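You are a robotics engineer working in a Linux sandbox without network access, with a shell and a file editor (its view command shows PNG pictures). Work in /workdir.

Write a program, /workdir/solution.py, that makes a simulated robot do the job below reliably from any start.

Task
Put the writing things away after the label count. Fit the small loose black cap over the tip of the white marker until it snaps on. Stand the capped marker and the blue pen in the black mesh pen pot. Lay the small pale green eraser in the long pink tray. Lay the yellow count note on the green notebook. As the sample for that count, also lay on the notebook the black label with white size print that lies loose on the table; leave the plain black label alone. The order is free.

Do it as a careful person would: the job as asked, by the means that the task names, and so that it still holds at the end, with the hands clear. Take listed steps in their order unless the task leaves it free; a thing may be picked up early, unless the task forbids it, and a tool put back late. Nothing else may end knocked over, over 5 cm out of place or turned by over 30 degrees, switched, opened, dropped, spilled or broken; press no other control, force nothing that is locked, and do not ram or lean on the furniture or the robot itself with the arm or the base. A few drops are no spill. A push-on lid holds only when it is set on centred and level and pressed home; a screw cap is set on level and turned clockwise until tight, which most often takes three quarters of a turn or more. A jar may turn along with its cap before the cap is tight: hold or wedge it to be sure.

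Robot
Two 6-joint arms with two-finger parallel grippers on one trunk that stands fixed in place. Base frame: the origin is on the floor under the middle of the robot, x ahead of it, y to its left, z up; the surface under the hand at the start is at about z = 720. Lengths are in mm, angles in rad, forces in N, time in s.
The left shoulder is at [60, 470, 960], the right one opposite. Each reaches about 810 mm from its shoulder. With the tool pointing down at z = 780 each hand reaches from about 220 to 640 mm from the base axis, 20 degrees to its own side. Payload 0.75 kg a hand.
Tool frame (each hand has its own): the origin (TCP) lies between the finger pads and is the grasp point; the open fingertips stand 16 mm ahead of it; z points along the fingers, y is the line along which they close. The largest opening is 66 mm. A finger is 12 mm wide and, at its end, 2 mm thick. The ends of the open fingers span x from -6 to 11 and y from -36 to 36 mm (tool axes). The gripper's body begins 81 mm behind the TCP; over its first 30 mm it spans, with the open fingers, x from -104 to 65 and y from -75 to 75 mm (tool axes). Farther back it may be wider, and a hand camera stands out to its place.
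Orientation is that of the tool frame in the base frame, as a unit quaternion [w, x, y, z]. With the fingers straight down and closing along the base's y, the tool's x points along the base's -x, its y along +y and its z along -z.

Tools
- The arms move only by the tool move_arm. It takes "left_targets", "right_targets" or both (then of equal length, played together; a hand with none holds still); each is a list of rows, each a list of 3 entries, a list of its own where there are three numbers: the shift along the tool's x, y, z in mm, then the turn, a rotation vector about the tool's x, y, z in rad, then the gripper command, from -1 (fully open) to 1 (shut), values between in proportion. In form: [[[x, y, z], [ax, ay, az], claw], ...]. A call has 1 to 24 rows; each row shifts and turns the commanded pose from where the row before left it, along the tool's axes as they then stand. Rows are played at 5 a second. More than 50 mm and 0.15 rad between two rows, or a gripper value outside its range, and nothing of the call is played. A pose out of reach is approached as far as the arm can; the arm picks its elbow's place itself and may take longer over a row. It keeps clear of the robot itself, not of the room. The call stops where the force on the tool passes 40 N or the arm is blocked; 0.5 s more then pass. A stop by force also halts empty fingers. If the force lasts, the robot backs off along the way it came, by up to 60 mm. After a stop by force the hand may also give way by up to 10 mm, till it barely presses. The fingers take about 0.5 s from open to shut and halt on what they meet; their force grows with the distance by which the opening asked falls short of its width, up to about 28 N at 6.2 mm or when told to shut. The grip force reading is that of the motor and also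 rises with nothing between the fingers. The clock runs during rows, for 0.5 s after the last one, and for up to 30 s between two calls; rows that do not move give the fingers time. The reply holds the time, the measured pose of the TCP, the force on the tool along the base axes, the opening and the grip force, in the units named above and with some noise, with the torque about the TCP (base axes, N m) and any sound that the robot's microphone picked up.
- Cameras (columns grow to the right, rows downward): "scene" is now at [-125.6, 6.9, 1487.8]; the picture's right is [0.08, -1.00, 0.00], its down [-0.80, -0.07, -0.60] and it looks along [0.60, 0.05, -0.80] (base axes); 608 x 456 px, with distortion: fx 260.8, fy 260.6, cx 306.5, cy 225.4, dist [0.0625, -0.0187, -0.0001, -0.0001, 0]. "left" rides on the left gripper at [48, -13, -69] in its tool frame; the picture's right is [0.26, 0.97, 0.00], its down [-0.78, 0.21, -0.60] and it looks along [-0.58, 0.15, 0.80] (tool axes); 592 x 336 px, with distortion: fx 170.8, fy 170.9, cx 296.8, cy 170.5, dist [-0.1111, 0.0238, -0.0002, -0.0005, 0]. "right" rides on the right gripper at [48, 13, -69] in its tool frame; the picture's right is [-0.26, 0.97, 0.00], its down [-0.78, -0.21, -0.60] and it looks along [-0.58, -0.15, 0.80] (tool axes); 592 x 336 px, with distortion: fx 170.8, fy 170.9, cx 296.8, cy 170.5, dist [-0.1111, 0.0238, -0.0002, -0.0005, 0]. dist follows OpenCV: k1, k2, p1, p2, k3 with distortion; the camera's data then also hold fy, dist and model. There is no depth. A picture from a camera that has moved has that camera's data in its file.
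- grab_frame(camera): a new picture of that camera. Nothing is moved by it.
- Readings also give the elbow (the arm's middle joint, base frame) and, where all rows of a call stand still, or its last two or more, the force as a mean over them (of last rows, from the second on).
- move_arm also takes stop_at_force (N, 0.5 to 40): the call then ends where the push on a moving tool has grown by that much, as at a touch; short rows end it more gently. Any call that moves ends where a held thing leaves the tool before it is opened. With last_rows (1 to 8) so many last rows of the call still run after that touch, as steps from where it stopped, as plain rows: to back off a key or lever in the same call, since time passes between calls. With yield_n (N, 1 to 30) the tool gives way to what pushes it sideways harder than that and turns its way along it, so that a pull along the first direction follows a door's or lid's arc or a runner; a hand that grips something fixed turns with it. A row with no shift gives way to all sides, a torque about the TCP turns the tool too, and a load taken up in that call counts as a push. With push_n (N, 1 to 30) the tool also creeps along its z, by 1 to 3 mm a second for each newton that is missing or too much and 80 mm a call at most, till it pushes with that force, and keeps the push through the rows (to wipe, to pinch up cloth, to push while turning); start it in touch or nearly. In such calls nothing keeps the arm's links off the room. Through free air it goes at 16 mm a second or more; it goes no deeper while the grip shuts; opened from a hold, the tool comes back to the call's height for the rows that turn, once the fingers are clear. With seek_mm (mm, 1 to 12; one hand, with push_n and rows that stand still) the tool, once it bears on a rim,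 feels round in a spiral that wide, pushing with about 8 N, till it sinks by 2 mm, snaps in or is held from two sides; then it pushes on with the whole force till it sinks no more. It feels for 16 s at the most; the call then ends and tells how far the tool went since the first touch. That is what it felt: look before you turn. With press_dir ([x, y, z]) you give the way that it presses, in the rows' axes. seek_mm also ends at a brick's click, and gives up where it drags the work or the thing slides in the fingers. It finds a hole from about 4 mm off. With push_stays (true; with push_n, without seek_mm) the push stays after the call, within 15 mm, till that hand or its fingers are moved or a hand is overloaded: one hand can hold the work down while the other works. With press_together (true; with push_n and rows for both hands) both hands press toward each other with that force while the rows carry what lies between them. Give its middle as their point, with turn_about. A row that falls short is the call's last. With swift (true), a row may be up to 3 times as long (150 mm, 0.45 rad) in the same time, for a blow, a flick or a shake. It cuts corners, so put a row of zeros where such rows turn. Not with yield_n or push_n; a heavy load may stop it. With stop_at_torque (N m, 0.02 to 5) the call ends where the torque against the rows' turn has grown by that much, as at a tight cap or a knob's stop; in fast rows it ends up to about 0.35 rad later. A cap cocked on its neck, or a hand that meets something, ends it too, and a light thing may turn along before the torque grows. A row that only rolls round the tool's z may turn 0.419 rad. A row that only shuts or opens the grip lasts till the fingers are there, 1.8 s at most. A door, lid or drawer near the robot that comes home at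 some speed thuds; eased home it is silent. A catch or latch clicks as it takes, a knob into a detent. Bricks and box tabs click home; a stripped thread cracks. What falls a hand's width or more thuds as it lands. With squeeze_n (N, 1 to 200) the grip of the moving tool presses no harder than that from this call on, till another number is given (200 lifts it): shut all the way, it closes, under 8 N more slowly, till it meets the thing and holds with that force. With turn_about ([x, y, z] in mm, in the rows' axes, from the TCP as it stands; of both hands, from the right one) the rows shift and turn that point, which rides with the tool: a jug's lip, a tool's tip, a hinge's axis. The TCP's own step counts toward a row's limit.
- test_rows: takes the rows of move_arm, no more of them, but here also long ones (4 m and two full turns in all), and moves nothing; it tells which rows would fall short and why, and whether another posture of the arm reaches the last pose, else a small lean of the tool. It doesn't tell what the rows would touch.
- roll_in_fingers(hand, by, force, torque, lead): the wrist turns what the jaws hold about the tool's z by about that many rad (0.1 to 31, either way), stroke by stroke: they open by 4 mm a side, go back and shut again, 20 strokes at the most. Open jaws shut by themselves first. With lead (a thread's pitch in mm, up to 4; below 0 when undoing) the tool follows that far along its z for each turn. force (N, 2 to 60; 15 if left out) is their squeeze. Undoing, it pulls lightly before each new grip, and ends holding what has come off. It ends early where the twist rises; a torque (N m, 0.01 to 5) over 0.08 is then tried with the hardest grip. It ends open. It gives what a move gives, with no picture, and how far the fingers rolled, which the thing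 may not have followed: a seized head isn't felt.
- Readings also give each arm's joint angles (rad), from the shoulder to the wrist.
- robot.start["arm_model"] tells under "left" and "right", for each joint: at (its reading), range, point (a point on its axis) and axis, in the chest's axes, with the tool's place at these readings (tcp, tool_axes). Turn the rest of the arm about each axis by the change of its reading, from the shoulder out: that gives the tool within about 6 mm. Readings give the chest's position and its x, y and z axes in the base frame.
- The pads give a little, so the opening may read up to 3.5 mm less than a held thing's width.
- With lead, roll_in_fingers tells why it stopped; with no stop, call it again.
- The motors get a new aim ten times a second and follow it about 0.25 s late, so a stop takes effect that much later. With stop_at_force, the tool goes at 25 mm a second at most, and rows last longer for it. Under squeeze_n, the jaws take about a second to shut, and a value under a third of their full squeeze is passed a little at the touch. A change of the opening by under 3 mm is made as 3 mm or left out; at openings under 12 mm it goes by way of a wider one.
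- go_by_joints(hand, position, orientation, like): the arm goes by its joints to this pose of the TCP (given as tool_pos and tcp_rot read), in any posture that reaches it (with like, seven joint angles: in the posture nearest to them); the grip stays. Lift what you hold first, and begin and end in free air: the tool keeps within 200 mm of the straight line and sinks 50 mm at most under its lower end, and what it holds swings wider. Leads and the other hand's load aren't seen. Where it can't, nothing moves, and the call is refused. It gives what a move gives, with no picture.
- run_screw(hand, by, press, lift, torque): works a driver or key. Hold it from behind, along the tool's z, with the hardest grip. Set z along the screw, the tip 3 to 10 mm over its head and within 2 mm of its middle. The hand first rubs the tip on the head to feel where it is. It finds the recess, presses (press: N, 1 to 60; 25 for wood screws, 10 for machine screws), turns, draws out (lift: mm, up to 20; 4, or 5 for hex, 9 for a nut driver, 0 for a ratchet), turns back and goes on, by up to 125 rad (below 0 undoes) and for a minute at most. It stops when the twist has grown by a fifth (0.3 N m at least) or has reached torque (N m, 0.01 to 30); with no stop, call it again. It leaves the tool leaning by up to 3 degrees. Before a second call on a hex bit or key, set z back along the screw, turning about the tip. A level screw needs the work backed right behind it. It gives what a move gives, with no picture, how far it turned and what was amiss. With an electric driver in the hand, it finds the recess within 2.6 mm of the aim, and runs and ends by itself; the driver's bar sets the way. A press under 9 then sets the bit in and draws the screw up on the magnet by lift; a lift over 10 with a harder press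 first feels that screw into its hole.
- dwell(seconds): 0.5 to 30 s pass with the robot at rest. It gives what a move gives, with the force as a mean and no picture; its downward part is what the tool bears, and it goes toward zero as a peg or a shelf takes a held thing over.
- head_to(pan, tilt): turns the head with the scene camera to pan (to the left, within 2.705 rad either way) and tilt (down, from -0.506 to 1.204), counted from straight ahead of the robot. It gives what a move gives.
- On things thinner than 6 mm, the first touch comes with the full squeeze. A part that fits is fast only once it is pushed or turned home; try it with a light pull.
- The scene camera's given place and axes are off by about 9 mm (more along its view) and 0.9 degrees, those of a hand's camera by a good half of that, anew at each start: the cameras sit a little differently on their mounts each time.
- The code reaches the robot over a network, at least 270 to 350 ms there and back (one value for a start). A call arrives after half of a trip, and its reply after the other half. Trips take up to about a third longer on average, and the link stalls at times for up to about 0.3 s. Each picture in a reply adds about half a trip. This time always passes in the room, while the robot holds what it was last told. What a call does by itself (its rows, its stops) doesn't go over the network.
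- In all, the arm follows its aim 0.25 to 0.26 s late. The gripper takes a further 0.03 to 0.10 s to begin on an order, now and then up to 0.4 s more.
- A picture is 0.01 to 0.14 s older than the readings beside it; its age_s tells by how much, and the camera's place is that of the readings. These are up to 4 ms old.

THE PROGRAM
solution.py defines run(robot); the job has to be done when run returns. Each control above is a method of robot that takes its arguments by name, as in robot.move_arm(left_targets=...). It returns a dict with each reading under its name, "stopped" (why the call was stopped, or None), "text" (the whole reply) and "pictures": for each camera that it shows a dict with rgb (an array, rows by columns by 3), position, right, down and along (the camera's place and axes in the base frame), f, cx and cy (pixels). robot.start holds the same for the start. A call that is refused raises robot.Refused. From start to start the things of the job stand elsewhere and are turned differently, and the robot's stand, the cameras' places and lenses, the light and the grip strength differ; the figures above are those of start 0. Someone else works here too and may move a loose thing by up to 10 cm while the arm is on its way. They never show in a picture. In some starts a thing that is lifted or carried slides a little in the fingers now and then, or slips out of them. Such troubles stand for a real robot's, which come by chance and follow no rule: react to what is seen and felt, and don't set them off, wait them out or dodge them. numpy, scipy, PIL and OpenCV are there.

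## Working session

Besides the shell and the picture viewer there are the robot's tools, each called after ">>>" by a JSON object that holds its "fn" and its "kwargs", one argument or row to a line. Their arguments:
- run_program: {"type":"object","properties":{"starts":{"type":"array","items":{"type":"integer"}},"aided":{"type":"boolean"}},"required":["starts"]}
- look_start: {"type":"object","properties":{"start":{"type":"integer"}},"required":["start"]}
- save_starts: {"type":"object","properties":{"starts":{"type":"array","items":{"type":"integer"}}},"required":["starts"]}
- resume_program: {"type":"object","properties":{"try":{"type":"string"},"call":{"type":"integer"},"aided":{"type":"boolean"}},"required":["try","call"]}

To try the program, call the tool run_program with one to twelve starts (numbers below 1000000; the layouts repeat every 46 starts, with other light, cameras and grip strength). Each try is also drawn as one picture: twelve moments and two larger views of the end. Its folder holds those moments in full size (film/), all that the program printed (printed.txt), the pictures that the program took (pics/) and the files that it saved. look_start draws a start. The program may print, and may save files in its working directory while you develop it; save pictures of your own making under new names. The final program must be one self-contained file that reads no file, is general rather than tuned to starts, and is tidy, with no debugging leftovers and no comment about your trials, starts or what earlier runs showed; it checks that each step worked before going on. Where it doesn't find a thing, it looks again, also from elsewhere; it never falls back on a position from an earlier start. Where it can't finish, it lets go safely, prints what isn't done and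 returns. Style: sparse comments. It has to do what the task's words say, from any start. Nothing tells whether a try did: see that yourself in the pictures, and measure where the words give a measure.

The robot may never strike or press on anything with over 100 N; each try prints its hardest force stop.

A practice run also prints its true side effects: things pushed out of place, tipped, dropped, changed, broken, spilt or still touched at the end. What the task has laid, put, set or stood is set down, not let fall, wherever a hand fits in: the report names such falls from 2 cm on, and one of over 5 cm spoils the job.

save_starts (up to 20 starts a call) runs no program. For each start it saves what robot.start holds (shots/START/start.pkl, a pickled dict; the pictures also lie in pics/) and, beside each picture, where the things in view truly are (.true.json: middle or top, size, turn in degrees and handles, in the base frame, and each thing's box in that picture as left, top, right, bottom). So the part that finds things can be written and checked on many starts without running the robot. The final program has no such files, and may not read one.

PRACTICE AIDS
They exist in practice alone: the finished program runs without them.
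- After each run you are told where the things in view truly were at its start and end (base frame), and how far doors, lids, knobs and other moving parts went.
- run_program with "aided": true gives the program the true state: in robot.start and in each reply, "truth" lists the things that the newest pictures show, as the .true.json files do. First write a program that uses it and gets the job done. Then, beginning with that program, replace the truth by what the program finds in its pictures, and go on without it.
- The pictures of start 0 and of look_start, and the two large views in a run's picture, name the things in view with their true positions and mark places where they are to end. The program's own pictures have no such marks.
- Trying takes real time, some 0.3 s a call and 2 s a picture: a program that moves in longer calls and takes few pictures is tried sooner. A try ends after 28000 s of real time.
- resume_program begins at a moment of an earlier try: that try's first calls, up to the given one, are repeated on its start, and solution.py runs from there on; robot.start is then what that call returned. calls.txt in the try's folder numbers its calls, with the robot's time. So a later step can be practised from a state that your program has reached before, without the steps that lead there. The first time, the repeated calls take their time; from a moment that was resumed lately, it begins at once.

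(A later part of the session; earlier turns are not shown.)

>>> {"fn": "run_program", "kwargs": {
  "starts": [0,9],
  "aided": true
}}

```text
start 0: the program ran to its end; ended at 166 s after 71 calls; force stops 0; side effects: marker is still touched; picture: runs/027_start0/film.png
truly, at the start (base frame, mm): marker pen middle [464.0, -51.0, 727.0], turned -90.0 degrees; pen pot top [447.0, -298.0, 724.0], turned 97.0 degrees; pen middle [323.0, 41.0, 725.0], turned -172.0 degrees; eraser middle [372.0, -435.0, 723.0], turned 3.0 degrees; pen tray top [531.0, -348.0, 724.0], turned 89.0 degrees; count note middle [500.0, -40.0, 720.0], its own corners [[471.0, -27.0, 721.0], [486.0, -68.0, 720.0], [529.0, -53.0, 721.0], [515.0, -12.0, 721.0]], 100% lying open; notebook middle [412.0, 297.0, 726.0], turned 27.0 degrees; lone size label middle [460.0, -150.0, 721.0], its own corners [[446.0, -148.0, 721.0], [451.0, -161.0, 721.0], [474.0, -152.0, 721.0], [469.0, -139.0, 721.0]], 100% lying open; pen pot middle [447.0, -298.0, 769.0], turned 97.0 degrees; marker cap middle [339.0, -180.0, 736.0], turned -90.0 degrees; long pink tray middle [531.0, -348.0, 725.0], turned 89.0 degrees; xxxl size label middle [592.0, 82.0, 728.0], its own corners [[598.0, 94.0, 730.0], [586.0, 93.0, 725.0], [585.0, 70.0, 726.0], [598.0, 70.0, 733.0]], 100% lying open; tape tag middle [583.0, -140.0, 721.0], turned -72.0 degrees; square number 8 tub middle [650.0, 106.0, 756.0], turned -90.0 degrees; filled mailing bag middle [620.0, -513.0, 765.0]
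truly, at the end (base frame, mm): marker pen middle [371.0, 63.0, 807.0], turned 169.0 degrees; pen pot top [447.0, -298.0, 724.0], turned 97.0 degrees; pen middle [323.0, 41.0, 725.0], turned -172.0 degrees; eraser middle [372.0, -435.0, 723.0], turned 3.0 degrees; count note middle [501.0, -41.0, 721.0], its own corners [[472.0, -28.0, 722.0], [486.0, -69.0, 722.0], [529.0, -54.0, 720.0], [515.0, -13.0, 720.0]], 100% lying open; notebook middle [412.0, 297.0, 726.0], turned 27.0 degrees; lone size label middle [460.0, -150.0, 721.0], its own corners [[446.0, -148.0, 721.0], [451.0, -161.0, 721.0], [474.0, -152.0, 721.0], [469.0, -139.0, 721.0]], 100% lying open; marker cap middle [295.0, 116.0, 737.0], turned -168.0 degrees; xxxl size label middle [592.0, 82.0, 728.0], its own corners [[598.0, 94.0, 730.0], [586.0, 93.0, 725.0], [585.0, 70.0, 726.0], [598.0, 70.0, 733.0]], 100% lying open; xxxl size label middle [598.0, 74.0, 729.0], its own corners [[594.0, 87.0, 727.0], [607.0, 85.0, 731.0], [603.0, 61.0, 731.0], [590.0, 63.0, 728.0]], 100% lying open; xxxl size label middle [599.0, 76.0, 728.0], its own corners [[609.0, 67.0, 730.0], [612.0, 81.0, 730.0], [590.0, 85.0, 725.0], [587.0, 72.0, 725.0]], 100% lying open; xxl size label middle [601.0, 98.0, 727.0], its own corners [[603.0, 84.0, 726.0], [590.0, 90.0, 725.0], [599.0, 112.0, 728.0], [612.0, 106.0, 728.0]], 100% lying open; xxxl size label middle [600.0, 114.0, 729.0], its own corners [[609.0, 124.0, 730.0], [595.0, 127.0, 729.0], [591.0, 103.0, 728.0], [604.0, 101.0, 730.0]], 100% lying open; xxxl size label middle [606.0, 65.0, 727.0], its own corners [[615.0, 75.0, 728.0], [602.0, 78.0, 726.0], [597.0, 55.0, 726.0], [610.0, 52.0, 727.0]], 100% lying open; xxxl size label middle [607.0, 108.0, 731.0], its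 own corners [[599.0, 97.0, 732.0], [593.0, 109.0, 732.0], [615.0, 119.0, 730.0], [621.0, 106.0, 730.0]], 100% lying open; xxxl size label middle [604.0, 117.0, 726.0], its own corners [[599.0, 129.0, 725.0], [590.0, 118.0, 726.0], [609.0, 104.0, 725.0], [618.0, 115.0, 726.0]], 100% lying open

start 9: the program ran to its end; ended at 746 s after 449 calls; force stops 0; side effects: marker is still touched; picture: runs/027_start9/film.png
truly, at the start (base frame, mm): marker pen middle [414.0, 49.0, 727.0], turned -90.0 degrees; pen pot top [340.0, -219.0, 724.0], turned 81.0 degrees; pen middle [371.0, 0.0, 725.0], turned 166.0 degrees; eraser middle [291.0, -114.0, 723.0], turned -132.0 degrees; pen tray top [475.0, -235.0, 724.0], turned -90.0 degrees; count note middle [450.0, 60.0, 720.0], its own corners [[421.0, 73.0, 721.0], [436.0, 32.0, 720.0], [479.0, 47.0, 721.0], [465.0, 88.0, 721.0]], 100% lying open; notebook middle [289.0, 330.0, 726.0], turned -113.0 degrees; lone size label middle [410.0, -50.0, 721.0], its own corners [[396.0, -48.0, 721.0], [401.0, -61.0, 721.0], [424.0, -52.0, 721.0], [419.0, -39.0, 721.0]], 100% lying open; pen pot middle [340.0, -219.0, 769.0], turned 81.0 degrees; marker cap middle [289.0, -80.0, 736.0], turned -90.0 degrees; xxxl size label middle [542.0, 182.0, 728.0], its own corners [[548.0, 194.0, 730.0], [536.0, 193.0, 725.0], [535.0, 170.0, 726.0], [548.0, 170.0, 733.0]], 100% lying open; xxxl size label middle [555.0, 236.0, 730.0], its own corners [[559.0, 222.0, 731.0], [568.0, 232.0, 733.0], [552.0, 249.0, 728.0], [542.0, 239.0, 728.0]], 100% lying open; xxxl size label middle [569.0, 157.0, 730.0], its own corners [[580.0, 166.0, 730.0], [582.0, 153.0, 730.0], [559.0, 148.0, 729.0], [556.0, 162.0, 731.0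]], 100% lying open; square number 8 tub middle [600.0, 206.0, 756.0], turned -90.0 degrees; xxxl size label middle [581.0, 184.0, 730.0], its own corners [[581.0, 198.0, 729.0], [593.0, 191.0, 728.0], [580.0, 170.0, 731.0], [568.0, 178.0, 732.0]], 100% lying open; xxxl size label middle [585.0, 236.0, 731.0], its own corners [[571.0, 237.0, 731.0], [579.0, 249.0, 732.0], [599.0, 235.0, 731.0], [591.0, 224.0, 730.0]], 100% lying open
truly, at the end (base frame, mm): marker pen middle [262.0, 468.0, 967.0], turned 92.0 degrees; pen pot top [340.0, -219.0, 724.0], turned 81.0 degrees; pen middle [371.0, 0.0, 725.0], turned 166.0 degrees; eraser middle [291.0, -114.0, 723.0], turned -132.0 degrees; pen tray top [475.0, -235.0, 724.0], turned -90.0 degrees; count note middle [450.0, 60.0, 721.0], its own corners [[421.0, 73.0, 722.0], [436.0, 32.0, 722.0], [479.0, 47.0, 720.0], [465.0, 88.0, 720.0]], 100% lying open; notebook middle [289.0, 330.0, 726.0], turned -113.0 degrees; lone size label middle [410.0, -50.0, 721.0], its own corners [[396.0, -48.0, 721.0], [401.0, -61.0, 721.0], [424.0, -52.0, 721.0], [419.0, -39.0, 721.0]], 100% lying open; marker cap middle [348.0, -50.0, 736.0], turned -91.0 degrees; pen pot middle [340.0, -219.0, 769.0], turned 81.0 degrees; long pink tray middle [475.0, -235.0, 725.0], turned -90.0 degrees; stray blank label middle [602.0, -8.0, 721.0], its own corners [[590.0, -15.0, 721.0], [602.0, -22.0, 721.0], [614.0, 0.0, 721.0], [601.0, 6.0, 721.0]], 100% lying open; number 7 tub middle [678.0, -84.0, 742.0], turned -101.0 degrees; blank label middle [668.0, 43.0, 723.0], its own corners [[655.0, 49.0, 723.0], [657.0, 35.0, 724.0], [681.0, 37.0, 723.0], [679.0, 51.0, 723.0]], 100% lying open; blank label middle [670.0, 37.0, 722.0], its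 own corners [[681.0, 29.0, 722.0], [682.0, 43.0, 722.0], [659.0, 46.0, 722.0], [657.0, 32.0, 722.0]], 100% lying open; blank label middle [669.0, 54.0, 725.0], its own corners [[681.0, 61.0, 726.0], [669.0, 68.0, 723.0], [657.0, 47.0, 725.0], [669.0, 40.0, 727.0]], 100% lying open
```

```bash
cd /workdir; tail -n +8 runs/027_start0/dbg.txt | grep -v holding | cut -c1-180; cat > /tmp/caps.py <<'E'
import sys,re,glob
for f in sorted(sum([glob.glob(f'runs/{r}_*/dbg.txt') for r in sys.argv[1:]],[])):
    out=None; print(f)
    for l in open(f):
        w=l.split()[1:]
        if not w: continue
        if w[0] in('FAIL','LEAN','STOP'): print(l.rstrip()[:150])
        if w[0]=='push_cap_home': out=[l.split('|')[0][1:]]; continue
        if out is not None:
            if w[0]=='in': out.append(f'{float(w[2]):.0f}/{float(w[3]):.1f}'+('*' if w[4]=='True' else ''))
            elif w[0]=='push': out.append(f'F{w[1]}:{float(w[2]):.0f}/{float(w[3]):.1f}'+('*' if w[4]=='True' else ''))
            elif w[0] in('meet','withdraw','recover','RESULT'): print('  ',*out,w[0],*w[-6:]*(w[0]=='RESULT')); out=None
E
python3 /tmp/caps.py 027
```

```text
[24|62] set_down right marker
[31|77] set right p [290.9  -9.5 778.4] lean 10 w 23.0 g 0.1 F [ 4.  10.2 -7.8]
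[31|77] pick left marker
[36|0]  refind 0.66 marker [290.9  -9.4 726.7] yaw -0 up 0 m 0.96 true [288.0, -9.0, 727.0]
[43|104]  lowered left p [308.9 -10.  723.3] lean 10 w 30.0 g 0.0 F [-4.9  9.5  1.9] miss [ 0.7 -0.5 -0. ]
[47|111] picked left p [309.1  -9.9 754.2] lean 10 w 12.0 g 27.9 F [  7.5 -14.5  -7.2]
[49|120] pick right cap
[51|0]  refind 1.31 cap [ 342.  -180.7  736.5] yaw 0 up 90 m 0.97 true [339.0, -180.0, 736.0]
[57|135]  lowered right p [ 342.2 -179.2  737.9] lean 24 w 34.1 g 0.0 F [-4.6 -5.   3.8] miss [ 0.2  1.5 -0.1]
[60|140] picked right p [ 342.9 -178.1  768.8] lean 24 w 13.2 g 28.0 F [12.1 13.9 -9.3]
[60|140] LEAN [ 0.4 -0.  -0.9]
[60|140] meet
[63|0]  sight left 0.89 in hand [-15.9   0.4   2. ] [0.944, -0.023, -0.328] marker [372.   62.6 808.7] yaw -88 up 54 m 0.00 true [370.0, 65.0, 807.0]
[67|0] sight left 0.83 in hand [-17.3   0.7   4.2] [0.961, -0.008, -0.276] marker [372.4  61.3 806.6] yaw -90 up 51 m 0.00 true [371.0, 64.0, 808.0]
[67|0] sight right 0.83 in hand [4.4 0.1 3.8] [0.39, 0.027, -0.92] cap [391.8  -3.9 876.2] yaw -85 up 55 m 0.00 true [390.0, -1.0, 879.0]
[70|0] sight left 0.83 in hand [-17.3   0.9   4.1] [0.962, -0.011, -0.275] marker [372.4  61.1 806.5] yaw -89 up 51 m 0.00 true [371.0, 63.0, 808.0]
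[70|0] sight right 0.84 in hand [4.3 0.  3.8] [0.401, 0.049, -0.915] cap [386.2  -3.5 867.7] yaw -89 up 53 m 0.00 true [385.0, -1.0, 871.0]
[71|166] STOP right stopped in row 5 (right hand): the held thing left the tool; the commanded pose is now the measured one
[71|166] FAIL the right arm stopped: stopped in row 5 (right hand): the held thing left the tool; the commanded pose is now the measured one
runs/027_start0/dbg.txt
[60|140] LEAN [ 0.4 -0.  -0.9]
[71|166] STOP right stopped in row 5 (right hand): the held thing left the tool; the commanded pose is now the measured one
[71|166] FAIL the right arm stopped: stopped in row 5 (right hand): the held thing left the tool; the commanded pose is now the measured one
runs/027_start9/dbg.txt
[37|89] LEAN [ 0.4  0.  -0.9]
   50 69/3.8 67/5.5 64/8.2 57/4.6 50/0.2 42/0.2 39/0.8 36/0.4 33/0.3 30/1.3 30/2.2 29/1.1 30/0.8 28/1.1 25/1.6 22/0.6 19/1.0 15/0.4 13/0.5 9/0.8 6/1.1 3/0.9 2/1.4 F4:2/1.4 F7:0/1.3* RESULT |55.9| vt 44 tilts 45 45
   95 68/0.3 68/1.6 64/3.9 56/3.2 48/0.9 40/1.6 37/1.5 34/1.4 33/1.6 32/2.3 32/2.3 32/1.5 32/1.3 33/0.5 32/0.2 28/1.4 26/1.4 22/1.0 20/1.0 17/1.0 15/1.0 12/1.0 10/0.9 6/0.4 4/0.2 2/0.6 F4:1/0.6 F7:1/0.7* RESULT |56.2| vt 38 tilts 36 38
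   144 69/1.1 71/4.4 69/6.2 61/0.9 53/1.7 46/0.3 38/1.5 35/2.4 34/2.6 35/1.7 35/0.9 35/0.8 35/0.4 34/0.5 31/1.1 31/1.6 31/1.5 30/1.1 30/1.2 30/1.2 29/0.6 29/0.8 26/0.3 27/0.4 26/1.4 RESULT |100.2| vt 40 tilts 31 35
[193|336] LEAN [ 0. -0. -1.]
   205 68/0.9 67/3.1 65/6.7 58/1.5 50/1.6 43/1.4 40/0.8 36/0.1 33/1.4 33/0.5 30/0.8 27/0.8 25/0.5 21/0.6 19/0.4 16/0.6 13/0.8 10/1.3 8/1.8 4/1.8 2/1.9 F4:-0/2.0 F7:-1/2.4* RESULT |56.4| vt 37 tilts 38 35
   248 68/3.9 69/3.0 67/6.6 59/2.1 51/0.7 44/1.1 41/0.6 37/1.4 37/0.4 34/0.8 33/1.3 33/0.6 31/0.3 28/0.8 24/0.5 22/0.5 19/0.4 15/1.1 13/0.5 9/1.0 6/1.0 4/1.2 2/1.6 F4:1/1.8* RESULT |56.6| vt 36 tilts 37 36
   292 66/3.2 65/3.8 57/0.8 50/1.4 41/1.9 38/0.4 35/1.3 35/1.5 35/1.5 33/1.1 33/2.4 33/1.9 32/0.4 30/1.2 29/2.0 29/0.6 27/0.6 25/0.6 25/0.1 18/0.9 15/1.0 12/1.1 9/1.4 6/1.3 3/1.9 F4:2/1.9 F7:1/1.9 F10:0/1.8 F13:-0/1.7* RESULT |56.6| vt 41 tilts 41 41
[348|578] LEAN [-0.4 -0.  -0.9]
   362 69/1.5 68/4.7 64/6.5 56/1.9 48/0.9 39/1.1 36/0.3 33/2.0 32/1.8 31/0.8 32/2.0 31/1.9 31/0.6 28/2.7 26/1.9 23/2.6 22/2.5 22/2.1 RESULT |119.6| vt 47 tilts 50 50
   395 67/3.6 67/10.9 63/10.6 56/3.2 48/1.2 40/0.8 38/1.1 35/1.0 35/0.2 32/0.5 29/0.6 26/0.5 23/0.7 21/1.0 21/1.8 21/1.9 RESULT |118.6| vt 43 tilts 44 44
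   426 67/0.3 68/1.4 65/3.4 57/2.4 48/1.1 39/1.1 36/0.8 32/0.5 29/0.4 26/1.3 23/1.6 22/1.5 22/1.1 RESULT |118.7| vt 35 tilts 35 36
```

```bash
cd /workdir; ls; wc -l src/*; cat src/p6_jobs.py
```

```text
__pycache__
dev
pics
runs
shots
solution.py
src
start0
  196 src/p1_geo.py
  306 src/p2_arm.py
  165 src/p3_calib.py
  213 src/p4_things.py
  247 src/p5_desk.py
  749 src/p6_jobs.py
 1876 total
# ---------------------------------------------------------------- the jobs

JOBS = ("eraser", "label", "capped marker", "pen", "note")
SHEETS = {"note": 41.0, "label": 25.0}  # the opening that bows each just enough to hold it
PICK_WIDTH = {"note": 52, "label": 33, "eraser": 32, "pen": 26, "marker": 30, "capped marker": 30, "cap": 34}
ROUND = np.radians(np.arange(0, 360, 30))
SEAT = 54.5  # the middle of the fitted cap, along the marker


class Tidy(Desk):
    """The steps of the job."""

    def __init__(self, robot):
        super().__init__(robot)
        self.done, self.capped, self.printed = set(), False, False
        self.rested, self.nipped, self.sweeps = {}, {kind: [] for kind in SHEETS}, 0

    # -------- taking stock

    def take_stock(self, views=None):
        """Find everything afresh, and note what is where it belongs."""
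        views = views or self.sweep()
        before = {kind: thing for kind, thing in self.things.items() if kind not in self.done}
        self.things, self.done = {}, set()
        for kind in FIXTURES:
            self.note(kind, self.find(kind, views, upright=kind == "pot") or before.get(kind))
        if all(not arm.load for arm in self.arms):
            bare, capped = (getattr(self.loose(kind, views), "match", 0) for kind in ("marker", "capped marker"))
            log("bare, capped", bare, capped)
            if max(bare, capped) > 0.85 and abs(bare - capped) > 0.1:
                self.capped = capped > bare
        loose = {}
        for kind in ["pen", "note", "eraser", "label"] + (["capped marker"] if self.capped else ["marker", "cap"]):
            if all(not arm.load or arm.load.kind != kind for arm in self.arms):
                loose[kind], placed = self.loose(kind, views), self.put_away(kind, views)
                if placed and (not loose[kind] or placed.merit > loose[kind].merit - 0.1):
                    del loose[kind]
                    self.things[kind] = placed
                    self.done.add(kind)
        for kind in sorted(filter(loose.get, loose), key=lambda kind: -loose[kind].merit):
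            taken = any(norm(thing.p - loose[kind].p) < 25 for thing in self.things.values())
            self.note(kind, self.loose(kind, views) if taken else loose[kind])
        self.things = {**before, **self.things}

    def note(self, kind, thing):
        if thing:
            self.things[kind] = thing

    def sweep(self):
        self.sweeps += 1
        for arm in self.arms:
            self.park(arm)
        views = [self.look()]
        for arm in self.arms:
            for place in SURVEY:
                with contextlib.suppress(Blocked):
                    self.visit(arm, np.add(place, (0, 0, 45 if arm.load else 30, (0, 20, -20)[self.sweeps % 3], 0, 0)))
                    views.append(self.look(arm))
            self.park(arm)
        for kind in sorted(self.done):
            if not self.put_away(kind, views):
                views += self.peek(self.things[kind])
        return views

    def peek(self, thing):
        """A close picture of a thing, if a free hand can get over it."""
        over = at_height(thing.p, np.vstack(thing.pieces())[:, 2].max() + 50)
        options = [pose for yaw in ROUND for pose in leaning_grips(over, heading(yaw), (0, 15, 30, -15, -30))]
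        for arm in sorted(self.arms, key=lambda arm: norm(over - arm.shoulder)):
            with contextlib.suppress(Blocked):
                if not arm.load:
                    self.travel(arm, *self.choose(arm, options, arm.width, via=[Z]))
                    view = self.look(arm)
                    self.park(arm)
                    return [view]
        return []

    def loose(self, kind, views):
        found = [self.find(kind, views)]
        if kind == "cap":
            found.append(self.find(kind, views, upright=True))
        if not any(found) and "notebook" in self.things:
            thing = self.on_notebook(kind, views)
            found.append(thing if thing and thing.merit > 0.9 else None)  # the cover's print can pass for a thing
        return max(filter(None, found), key=lambda thing: thing.merit + 0.1 * thing.axis[2], default=None)

    def put_away(self, kind, views):
        """The thing, if the views show it where it belongs."""
        if kind in ("pen", "capped marker") and "pot" in self.things:
            return self.in_pot(kind, views)
        if kind == "eraser" and "tray" in self.things:
            tray = self.things["tray"]
            thing = self.find(kind, views, around(tray.p, 215), TABLE + 4, ignore=["tray"])
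            return thing if thing and np.all(abs((thing.p - tray.p) @ tray.R)[:2] < tray.high[:2] - 7) else None
        if kind in SHEETS and "notebook" in self.things:
            return self.on_notebook(kind, views, Thing(kind, Z).high[0])

    def on_notebook(self, kind, views, margin=0.0):
        book = self.things["notebook"]
        thing = self.find(kind, views, around(book.p, 125), book.bottom + 13, ignore=["notebook"])
        return thing if thing and np.all(abs((thing.p - book.p) @ book.R)[:2] < book.high[:2] - margin) else None

    def in_pot(self, kind, views):
        """The stick, if its colour shows along a line from the pot's floor to its rim."""
        pot, model = self.things["pot"], Thing(kind, Z)
        colour, part = model.parts[0]
        places = np.linspace(part[:, 0].min() + 8, part[:, 0].max() - 3, 16) - model.low[0]
        rng, best = np.random.default_rng(0), np.zeros((1, 4))
        for spread in (25, 10, 5, 2.5, 1):
            ends = (best[rng.integers(len(best), size=3000)] + rng.normal(0, spread, (3000, 4))).reshape(-1, 2, 2)
            ends /= np.maximum(np.linalg.norm(ends, axis=-1, keepdims=True) / 34, 1)
            feet = at_height(pot.p, TABLE + 4) + np.c_[ends[:, 0], np.zeros(3000)]
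            axes = np.c_[ends[:, 1] - ends[:, 0], np.full(3000, 94)]
            axes /= np.linalg.norm(axes, axis=1)[:, None]
            score = top_view(views, feet[:, None] + places[:, None] * axes[:, None], [colour]).mean(1)
            best = ends.reshape(-1, 4)[np.argsort(-score)[:10]]
        k = score.argmax()
        thing = model.at(feet[k] - model.low[0] * axes[k], frame(axes[k], X))
        thing.match = thing.score = float(score[k])
        return thing if score[k] > 0.3 else None

    def need(self, *kinds):
        for kind in kinds:
            if kind not in self.things:
                raise Trouble(f"the {kind} wasn't found")
        return self.things[kinds[0]]

    def confirm(self, kind, arm):
        del self.things[kind]
        thing = self.put_away(kind, [self.look(arm)])
        if not thing:
            raise Trouble(f"the {kind} isn't seen where it was put")
        self.things[kind] = thing
        self.done.add(kind)

    # -------- picking up and setting down

    def holding(self, arm):
        """A sheet can't be felt, so it counts as held till it has been set down."""
        return arm.load.kind in SHEETS or 4.5 < arm.width < 27

    def pick(self, arm, kind, grips):
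        width = PICK_WIDTH[kind]
        self.choose(arm, grips(self.need(kind)), width, [kind], alone=True)
        self.park(arm.partner)
        for _ in range(3):
            if self.grasp(arm, kind, *self.approach(arm, kind, grips, width)):
                return
            log("missed", kind)
            self.doubt += 1
        raise Trouble(f"the {kind} wasn't gripped")

    def grasp(self, arm, kind, p, R):
        """Close on a thing and lift it. Tells whether it came along."""
        self.lower(arm, p, R)
        if kind in SHEETS:
            self.touch_down(arm, p, R)
            self.nip(arm, SHEETS[kind] - 1.5 * min(len(self.nipped[kind]), 3))
            self.nipped[kind].append(R[:, 1])
        else:
            arm.fingers(0)
        thing = self.things.pop(kind)
        self.rested[kind] = thing.R
        arm.hold(thing)
        if kind not in SHEETS:  # the fingers have centred it and turned it square
            load = arm.load
            turn = turn_onto(load.axis, load.axis * ([1, 0, 1] if abs(load.axis[1]) < 0.7 else [0, 1, 0]))
            arm.load = load.at(turn @ load.p * [1, 0, 1], turn @ load.R)
        arm.lift_off()
        if kind == "note":  # it arches upward and can take a little more; the label would sag
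            self.nip(arm, SHEETS[kind] - 2.5)
        above = p + (46 if kind in SHEETS else 30) * Z
        why = arm.line(above, R, step=10) and arm.line(above, R, step=10)
        if self.between_fingers(arm) if kind in SHEETS else self.holding(arm):
            self.check(arm, why)
            return True
        self.check(arm, arm.line(p + 5 * Z, R, step=10))
        self.things[kind], arm.load = thing, None
        arm.fingers(PICK_WIDTH[kind], steps=3)
        arm.resync()
        arm.line(p + 30 * Z, R)
        return False

    def nip(self, arm, opening):
        """Close to an opening and stay there; the gripper would make up an overshoot by a step of 3 mm."""
        for _ in range(2):
            if arm.width > opening + 2:
                arm.fingers(opening, steps=2 if arm.width > opening + 6 else 1)
        arm.opening = min(opening, arm.width)

    def between_fingers(self, arm):
        p, R = arm.pose()
        view = arm.look()
        view.clear[:] = 1
        zone = p + corners((-7, -4, -1), (-3, 0, 3), (0, -3, -6))[None] @ R.T
        share = top_view([view], zone, [arm.load.colour]).mean()
        log("share", share)
        return share > 0.2

    def touch_down(self, arm, p, R):
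        """Rest both fingertips on the table; one that hovers by half a millimetre would miss a sheet's edge."""
        arm.settle(2.0, roll=0.005)
        arm.press(-7 * Z)
        for _ in range(5):
            roll = arm.pose()[1][2, 1]
            log("roll", np.degrees(roll), arm.pose()[0] - p)
            if abs(roll) * arm.width < 0.2:
                break
            R = R @ rot(0.8 * roll * X)
            arm.line(p, R, push=-7 * Z)

    def release_width(self, arm):
        if arm.load.kind in SHEETS:
            return 2 * arm.load.high[0] + 8
        return min(arm.width + (20 if abs(arm.load.axis[2]) > 0.9 else 11), OPEN)

    def set_down(self, arm, targets, onto=None, rise=35.0):
        """Carry the load to the best of some targets, look at what it goes onto, and let it go there."""
        def options():
            for cost, target in targets():
                p, R = arm.pose_for(target)
                yield cost + 6 * np.arccos(-R[2, 2]), p, R

        kind, width = arm.load.kind, self.release_width(arm)
        for _ in range(5):
            p, R = self.choose(arm, options(), width, [onto], [rise * Z])
            self.travel(arm, p + rise * Z, R)
            if onto:
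                old, load, views = self.things[onto], arm.load, [self.look(arm)]
                if not self.holding(arm):
                    raise Trouble(f"the {kind} slipped out")
                moved = self.refind(onto, views)
                if onto == "pot":
                    self.sight_load(arm, views)
                if moved > (25 if onto == "notebook" else 8):
                    continue
                p, R = arm.pose_for(load.at(p + R @ load.p + self.things[onto].p - old.p, R @ load.R))
            if onto == "pot":  # its foot passes the rim in the middle
                foot = p + R @ arm.load.along(arm.load.low[0])
                for height in (106, 75):
                    self.check(arm, arm.line(p + level(self.things[onto].p - foot) + height * Z, R, step=12))
                    arm.settle(2.0, tries=2)
            self.check(arm, arm.line(p + 9 * Z, R, step=14))
            if onto != "pot" or self.things[onto].fit([self.look(arm)]).match > 0.33:
                break
            self.check(arm, arm.line(p + rise * Z, R, step=14))
        else:
            raise Trouble(f"the {onto} keeps moving")
        arm.settle(1.5, tries=2)
        self.check(arm, arm.line(p, R, step=4, push=0 * Z))
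        if onto == "pot":
            self.feel_floor(arm, p, R)
        self.things[kind], arm.load = arm.held(), None
        arm.fingers(width, steps=3)
        arm.lift_off()
        arm.line(p + 55 * Z, R, step=14)

    def feel_floor(self, arm, p, R):
        """Go on along the fingers till the load stands, then take the push off it."""
        aims, start = [arm.aim], arm.pose()[0]
        for depth in range(3, 22, 3):
            self.check(arm, arm.line(p + depth * R[:, 2], R, push=0 * Z))
            aims.append(arm.aim)
            log("floor", depth, (arm.pose()[0] - start) @ R[:, 2])
            if (arm.pose()[0] - start) @ R[:, 2] < depth - 4:
                break
        arm.send(aims[-2:-1] * 2)
        arm.resync()

    def sight_load(self, arm, views):
        """See how the load really sits in the fingers; it may have slid or swung."""
        load, views = arm.load, [view.within(*view.hands[arm]) for view in views]
        grip = load.along((-4 * Z - load.p) @ load.axis)
        freedom = [np.r_[shift, 0, 0, 0] for shift in np.diag((3.0, 0.4, 3.0))]
        freedom += [np.r_[np.cross(turn, load.p - grip), turn] for turn in np.diag((0.025, 0.12, 0.025))]

        def best(turns, slides):
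            guesses = [load.at(grip + rot(turn * Y) @ (load.along(slide) - grip), rot(turn * Y) @ load.R)
                       for turn in turns for slide in slides]
            return max((guess.fit(views, np.array(freedom), (9, 6, 4, 2.5)) for guess in guesses),
                       key=lambda fit: fit.match - 0.15 * norm(fit.axis - load.axis) - 0.002 * norm(fit.p - load.p))

        fit = best((0, -0.15, 0.15), (0,))
        if fit.match < 0.6:
            fit = best(np.linspace(-1.2, 1.2, 13), (0, -10, 10))
        if fit.match < 0.3:
            raise Trouble(f"the {load.kind} isn't seen in the fingers")
        arm.load = fit
        return fit.match

    def spots(self, step=20):
        return grid(max(self.near + 60, 240), self.back - 40, -330, 330, step).reshape(-1, 3)

    def gap(self, points, ignore=()):
        """Room on the table around these points."""
        return np.min([thing.distance(points + 2 * Z) for thing in self.obstacles(ignore)], 0)

    def lay_down(self, arm, for_arm=None, tilts=(0,)):
        """Set the load on a free part of the table, within easy reach of an arm."""
        kind, for_arm = arm.load.kind, for_arm or arm
        spots = self.spots()

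        def targets():
            for turn, tilt in itertools.product(ROUND, tilts):
                thing = arm.load.at(np.zeros(3), rot(turn * Z) @ self.rested[kind] @ rot(-tilt * Y))
                ends = np.linspace(-1, 1, 7)[:, None, None] * thing.high[0] * level(thing.axis)
                gaps = self.gap(spots + ends).min(0)
                far = np.linalg.norm(spots - at_height(for_arm.shoulder, TABLE), axis=1)
< truncated lines 326-446 >
..., width, via=[shift])
            if norm(self.things[kind].p - sheet.p) < 10:
                self.lower(arm, p, R)
                arm.press(-7 * Z)
                self.check(arm, arm.line(p + shift - Z, R, step=9, push=-7 * Z))
                self.things[kind] = self.things[kind].at(self.things[kind].p + level(arm.pose()[0] - p))
                arm.lift_off()
                arm.line(p + shift + 42 * Z, R)
                self.refind(kind, [self.look(arm)])
            return
        raise Blocked(f"there is no way to slide the {kind}")

    def sheet(self, kind):
        def targets():
            book, load = self.things["notebook"], self.left.load
            for x, y in itertools.product(np.arange(-36, 37, 18), np.arange(-60, 61, 20)):
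                p = at_height(book.p + book.R @ [x, y, 0], book.bottom + 13 + 5)
                apart = self.gap(p, [kind, "notebook"]) - load.high[0]
                for turn in ROUND:
                    yield (0.02 * np.hypot(x, y) + 20 * ramp(apart, 30, 0) + 1 - np.cos(turn),
                           load.at(p, rot(turn * Z) @ self.rested[kind]))

        sheet = self.need(kind, "notebook")
        if self.gap(sheet.p, ["notebook", *SHEETS]) < sheet.high[1] - 3:
            raise Blocked(f"something lies on the {kind}")
        for _ in range(5):
            with contextlib.suppress(Blocked):
                self.pick(self.left, kind, self.bow_grips)
                break
            self.slide(kind)
        else:
            raise Trouble(f"the {kind} didn't slide")
        self.set_down(self.left, targets, "notebook")
        self.confirm(kind, self.left)
        self.printed = False

    # -------- marker and pen

    def offering_grips(self, stick):
        """Grips that leave the stick's front end free and in sight of the hand's camera."""
        for back in (46, 52):
            for cost, p, R in self.cross_grips(stick, [stick.high[0] - back], (0, 10, -10, 20, -20), (0, 8, -8), [0]):
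                if R[:, 0] @ stick.axis > 0 and R[:, 2] @ stick.axis > -0.25:
                    yield cost + 0.2 * (back - 46) - 4 * R[:, 2] @ stick.axis, p, R

    def cap_grips(self, cap):
        if abs(cap.axis[2]) < 0.9:
            yield from self.cross_grips(cap, pitches=(0, 10, -10, 20, -20))
            return
        for yaw, pitch, roll in itertools.product(ROUND, (0, 8, -8, 16, -16, 24, -24), (0, 6, -6)):
            for cost, p, R in leaning_grips(cap.p, heading(yaw), [pitch], [roll], both_ways=False):
                end_on = max(R[2, 0], 0)  # the camera would see nothing beyond the cap
                yield cost + 5 * np.cos(yaw) ** 2 + 20 * end_on, cap.p + 1.5 * Z, R

    def right_poses(self, place):
        """Poses of the right hand with its load on the axis of the left hand's stick."""
        stick, across = self.left.held(), self.left.pose()[1][:, 2]
        for roll in np.r_[ROUND, ROUND + 0.26]:
            p, R = self.right.pose_for(self.right.load.at(stick.along(place), stick.R @ rot(roll * X)))
            if R[2, 2] < -0.45:
                yield 5 * (1 - abs(R[:, 1] @ across)) + 2 * R[2, 2], p, R

    def meet(self, place, width):
        """Hold the stick out, and bring the right hand's load onto its axis short of a place."""
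        left, right = self.arms
        if abs(right.load.axis[2]) > 0.7:
            axes = [rot(turn * Z) @ unit([0, -1, up]) for turn in (0, 0.4, -0.4) for up in (1.0, 1.4)]
        else:
            axes = [rot(turn * Z) @ unit([way, 0, 0.1]) for turn in (0, 0.3, -0.3) for way in (1, -1)]
        x = (self.near + self.back) / 2 - 20
        places = list(itertools.product(((0, 20, 855), (0, 70, 885), (40, 20, 900), (-30, -20, 930)), axes))
        if self.doubt:
            self.dice.shuffle(places)
        for (dx, y, z), axis in places:
            end = np.array([max(x, 320) + dx, y, z])
            options = []
            for roll in np.r_[ROUND, ROUND + 0.26]:
                p, R = left.pose_for(left.load.at(end - left.load.high[0] * axis, frame(axis, Z) @ rot(roll * X)))
                if R[2, 2] < -0.4:
                    options.append((4 * norm(R[:, 2] - unit([0, -1, -1])), p, R))
            with contextlib.suppress(Blocked):
                self.park(right)
                self.travel(left, *self.choose(left, options, OPEN * 0.6, via=[-20 * axis]))
                left.settle(2.0, tries=1)
                self.sight_load(left, [self.look(left)])
                axis = left.held().axis
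                p, R = self.choose(right, self.right_poses(place), width, via=[80 * axis], bare=True)
                self.travel(right, p + 80 * axis, R)
                return
        raise Blocked("the hands find no place to meet")

    def on_axis(self, place):
        """The pose that puts the right hand's load on the stick's axis at a place, keeping its roll."""
        stick, load = self.left.held(), self.right.held(self.right.goal)
        return self.right.pose_for(load.at(stick.along(place), turn_onto(load.axis, stick.axis) @ load.R))

    def line_up(self, place, step=12.0):
        self.check(self.right, self.right.line(*self.on_axis(place), step=step))

    def look_between(self):
        """Both hands' pictures of the front end of the left hand's stick."""
        stick = self.left.held()
        return [self.look(arm, stick.along(stick.high[0])) for arm in self.arms]

    def move_both(self, aims, steps=1):
        rows = {arm.side + "_targets": arm.rows([*np.linspace(arm.aim, aim, steps + 1)[1:], aim], [0] * (steps + 1))
                for arm, aim in zip(self.arms, aims)}
        reply = self.robot.move_arm(**rows)
        for arm, aim in zip(self.arms, aims):
            arm.take(reply)
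            arm.aim = arm.q.copy() if reply["stopped"] else aim
            arm.adrift |= bool(reply["stopped"])
            arm.resync()
        self.check(self.right, reply["stopped"])

    def aim_cap(self):
        """See from both hands where tip and mouth are. The cap stands aside, or it would hide the tip."""
        right, views = self.right, []
        for place, aside in ((50, 30), (42, 20)):
            p, R = self.on_axis(SEAT + place)
            options = [(30 * (1 - share), p - share * aside * R[:, 0], R) for share in (1, 0.7, 0.4, 0)]
            self.check(right, right.line(*self.choose(right, options, right.width, via=[Z], bare=True), step=12, rest=2))
            views += self.look_between()
            for arm in self.arms:
                if not self.holding(arm):
                    raise Trouble(f"the {arm.load.kind} slipped out")
                self.sight_load(arm, views)
        self.line_up(SEAT + 68)

    def to_go(self, joints=(None, None)):
        """Where the cap's mouth is, from where it has to be: along the marker, and twice across it."""
        marker, cap = (arm.held(q) for arm, q in zip(self.arms, joints))
        return marker.R.T @ (cap.along(cap.low[0]) - marker.along(SEAT + cap.low[0]))

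    def close_in(self, distance, steer):
        """Move the cap along the marker. Only the wrists steer, as the big joints jump when they turn back."""
        left, right = self.arms
        joints, step = np.r_[left.q, right.q], np.zeros(12)
        step[6:] = np.linalg.solve(right.jacobian(right.q), np.r_[-distance * left.held().axis, 0, 0, 0])
        if steer:
            off = self.to_go()[1:]
            J = np.array([self.to_go((joints + 1e-4 * d).reshape(2, 6))[1:] - off for d in np.eye(12)]).T / 1e-4
            pair = max(map(list, itertools.combinations((3, 4, 9, 10), 2)), key=lambda k: abs(np.linalg.det(J[:, k])))
            step[pair] -= np.clip(0.8 * np.linalg.solve(J[:, pair], off), -0.03, 0.03)
        self.move_both([left.aim + step[:6], right.aim + step[6:]])

    def push_cap_home(self):
        """Tells whether the cap was heard to snap on. If not, it is drawn back."""
        self.right.snapped, depths = False, []
        for _ in range(45):
            depth, off = self.to_go()[0], norm(self.to_go()[1:])
            log("in", 0, depth, off, self.right.snapped)
            stuck = len(depths) > 1 and depths[-2] - depth < 2
            if self.right.snapped or stuck or depth < 3 or depth < 22 and off > 4.5:
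                break
            wait = 29 < depth < 37 and off > 0.8
            if depth < 32 and not wait:
                depths.append(depth)
            self.close_in(0 if wait else 8 if depth > 46 else 3, steer=depth > 17)
        if not self.right.snapped and self.to_go()[0] < 8:
            axis, neutral = self.left.held().axis, [arm.aim for arm in self.arms]

            def press(force):
                self.move_both([aim + arm.leaning(arm.sign * force * axis, aim)
                                for arm, aim in zip(self.arms, neutral)], steps=3)
            for force in range(4, 23, 3):
                press(force)
                log("push", force, self.to_go()[0], norm(self.to_go()[1:]), self.right.snapped)
                if self.right.snapped or self.to_go()[0] < -7:
                    break
            press(2)
        if not self.right.snapped:
            self.line_up(self.to_go()[0] + SEAT + 20, step=4)
            self.line_up(SEAT + 60)
        return self.right.snapped

    def cap_marker(self):
        left, right = self.arms
        self.need("marker", "cap")
        self.fetch(left, "marker", self.offering_grips)
        self.fetch(right, "cap", self.any_grips)
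        for _ in range(4):
            self.meet(SEAT, right.width)
            self.aim_cap()
            if self.push_cap_home():
                break
            self.doubt += 1
            if abs(right.load.axis[2]) < 0.7:  # it was lying, so either end may be the open one
                right.load = right.load.at(right.load.p, right.load.R @ rot(np.pi * Z))
        else:
            raise Trouble("the cap doesn't snap on")
        self.capped, self.rested["capped marker"] = True, self.rested["marker"]
        left.load = Thing("capped marker", left.load.p, left.load.R)
        if abs(right.load.axis[2]) > 0.9:
            right.hold(left.held())
            self.withdraw(left)
        else:
            self.withdraw(right)

    def withdraw(self, arm):
        """Let go of what the other hand holds too."""
        arm.load = None
        arm.fingers(40)
        arm.resync()
        p, R = arm.pose()
        self.check(arm, arm.line(p - 60 * R[:, 2], R, step=12))

    def hand_over(self):
        """The right hand takes the stick by its front end, in line with the fingers."""
        left, right = self.arms
        right.load, right.opening = left.load.at((left.load.high[0] - 20) * Z, frame(-Z, X)), 34
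        try:
            self.meet(0, 34)
            for place in (44, 30):
                self.line_up(place)
                right.settle(1.0, slack=left.held().axis)
                self.sight_load(left, self.look_between())
            self.line_up(0, step=8)
            right.settle(0.8, slack=left.held().axis)
            right.fingers(0)
            if not self.holding(right) or not self.holding(left):
                raise Trouble(f"the {left.load.kind} wasn't handed over")
        except (Trouble, self.robot.Refused):
            self.withdraw(right)
            raise
        right.hold(left.held())
        self.withdraw(left)

    def stick(self, kind):
        left, right = self.arms

        def targets():
            """Poses in which it leans on the rim already."""
            pot, load = self.things["pot"], right.load
            others = [self.things[name] for name in self.done & {"pen", "capped marker"}]
            for way, roll in itertools.product(map(heading, ROUND), ROUND):
                foot, axis = at_height(pot.p, TABLE + 3) + (16 - load.high[1]) * way, unit(Z + 0.2 * way)
                thing = load.at(foot - load.low[0] * axis, frame(axis, way) @ rot(roll * X))
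                shaft = np.linspace(foot, thing.along(load.high[0]), 8)
                crowding = sum(30 * ramp(other.distance(shaft).min(), 30, 5) + 5 * way @ unit(level(other.axis))
                               for other in others)
                yield crowding + 2 * abs(right.pose_for(thing)[1][:, 1] @ way), thing

        self.need("pot")
        if kind == "capped marker" and not self.capped:
            self.cap_marker()
        if not right.load:
            if not left.load:
                self.fetch(left, kind, self.offering_grips)
            self.hand_over()
        self.sight_load(right, [self.look(arm) for arm in self.arms])
        self.park(left)
        self.set_down(right, targets, "pot", rise=150)
        self.confirm(kind, right)

    # -------- the whole job

    def recover(self, tilts=(0,)):
        """Free both hands and bring them clear."""
        for arm in self.arms[::-1]:
            with contextlib.suppress(Trouble, self.robot.Refused):
                arm.resync()
                if arm.load and not self.holding(arm):
                    arm.load = None
                if not arm.load:
                    arm.fingers(max(arm.width, 30))
                if arm.pose()[0][2] < TABLE + 30:
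                    arm.lift_off()
                    arm.line(arm.pose()[0] + 35 * Z)
        for arm in self.arms[::-1]:
            with contextlib.suppress(Trouble, self.robot.Refused):
                if arm.load:
                    self.lay_down(arm, tilts=tilts)

    def left_to_do(self):
        return [job for job in JOBS if job not in self.done]

    def work(self):
        tries = collections.Counter()
        self.take_stock(self.survey())
        while self.left_to_do():
            held = [arm.load.kind if arm.load.kind in JOBS else "capped marker" for arm in self.arms if arm.load]
            job = min(held or self.left_to_do(), key=lambda job: tries[job] // 2)
            if tries[job] >= 10:
                break
            log("job", job)
            self.doubt = min(tries[job], 4)
            tries[job] += 1
            try:
                if job == "eraser":
                    self.eraser()
                elif job in SHEETS:
                    self.sheet(job)
                else:
                    self.stick(job)
            except (Trouble, self.robot.Refused) as trouble:
                print(f"{job}: {trouble}")
                if isinstance(trouble, Blocked):  # another job may make room
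                    tries[job] += 1
                self.recover()
            with contextlib.suppress(Trouble, self.robot.Refused):
                self.take_stock()


def log(*words):
    pass


def run(robot):
    tidy = Tidy(robot)
    try:
        tidy.work()
    except (Trouble, robot.Refused) as trouble:
        print("Stopped:", trouble)
    tidy.recover(tilts=(0, 0.5, 0.8, 1.2))
    for arm in tidy.arms:
        with contextlib.suppress(Trouble, robot.Refused):
            tidy.park(arm)
    print("Not done: " + ", ".join(tidy.left_to_do()) if tidy.left_to_do() else "Everything is put away.")
```

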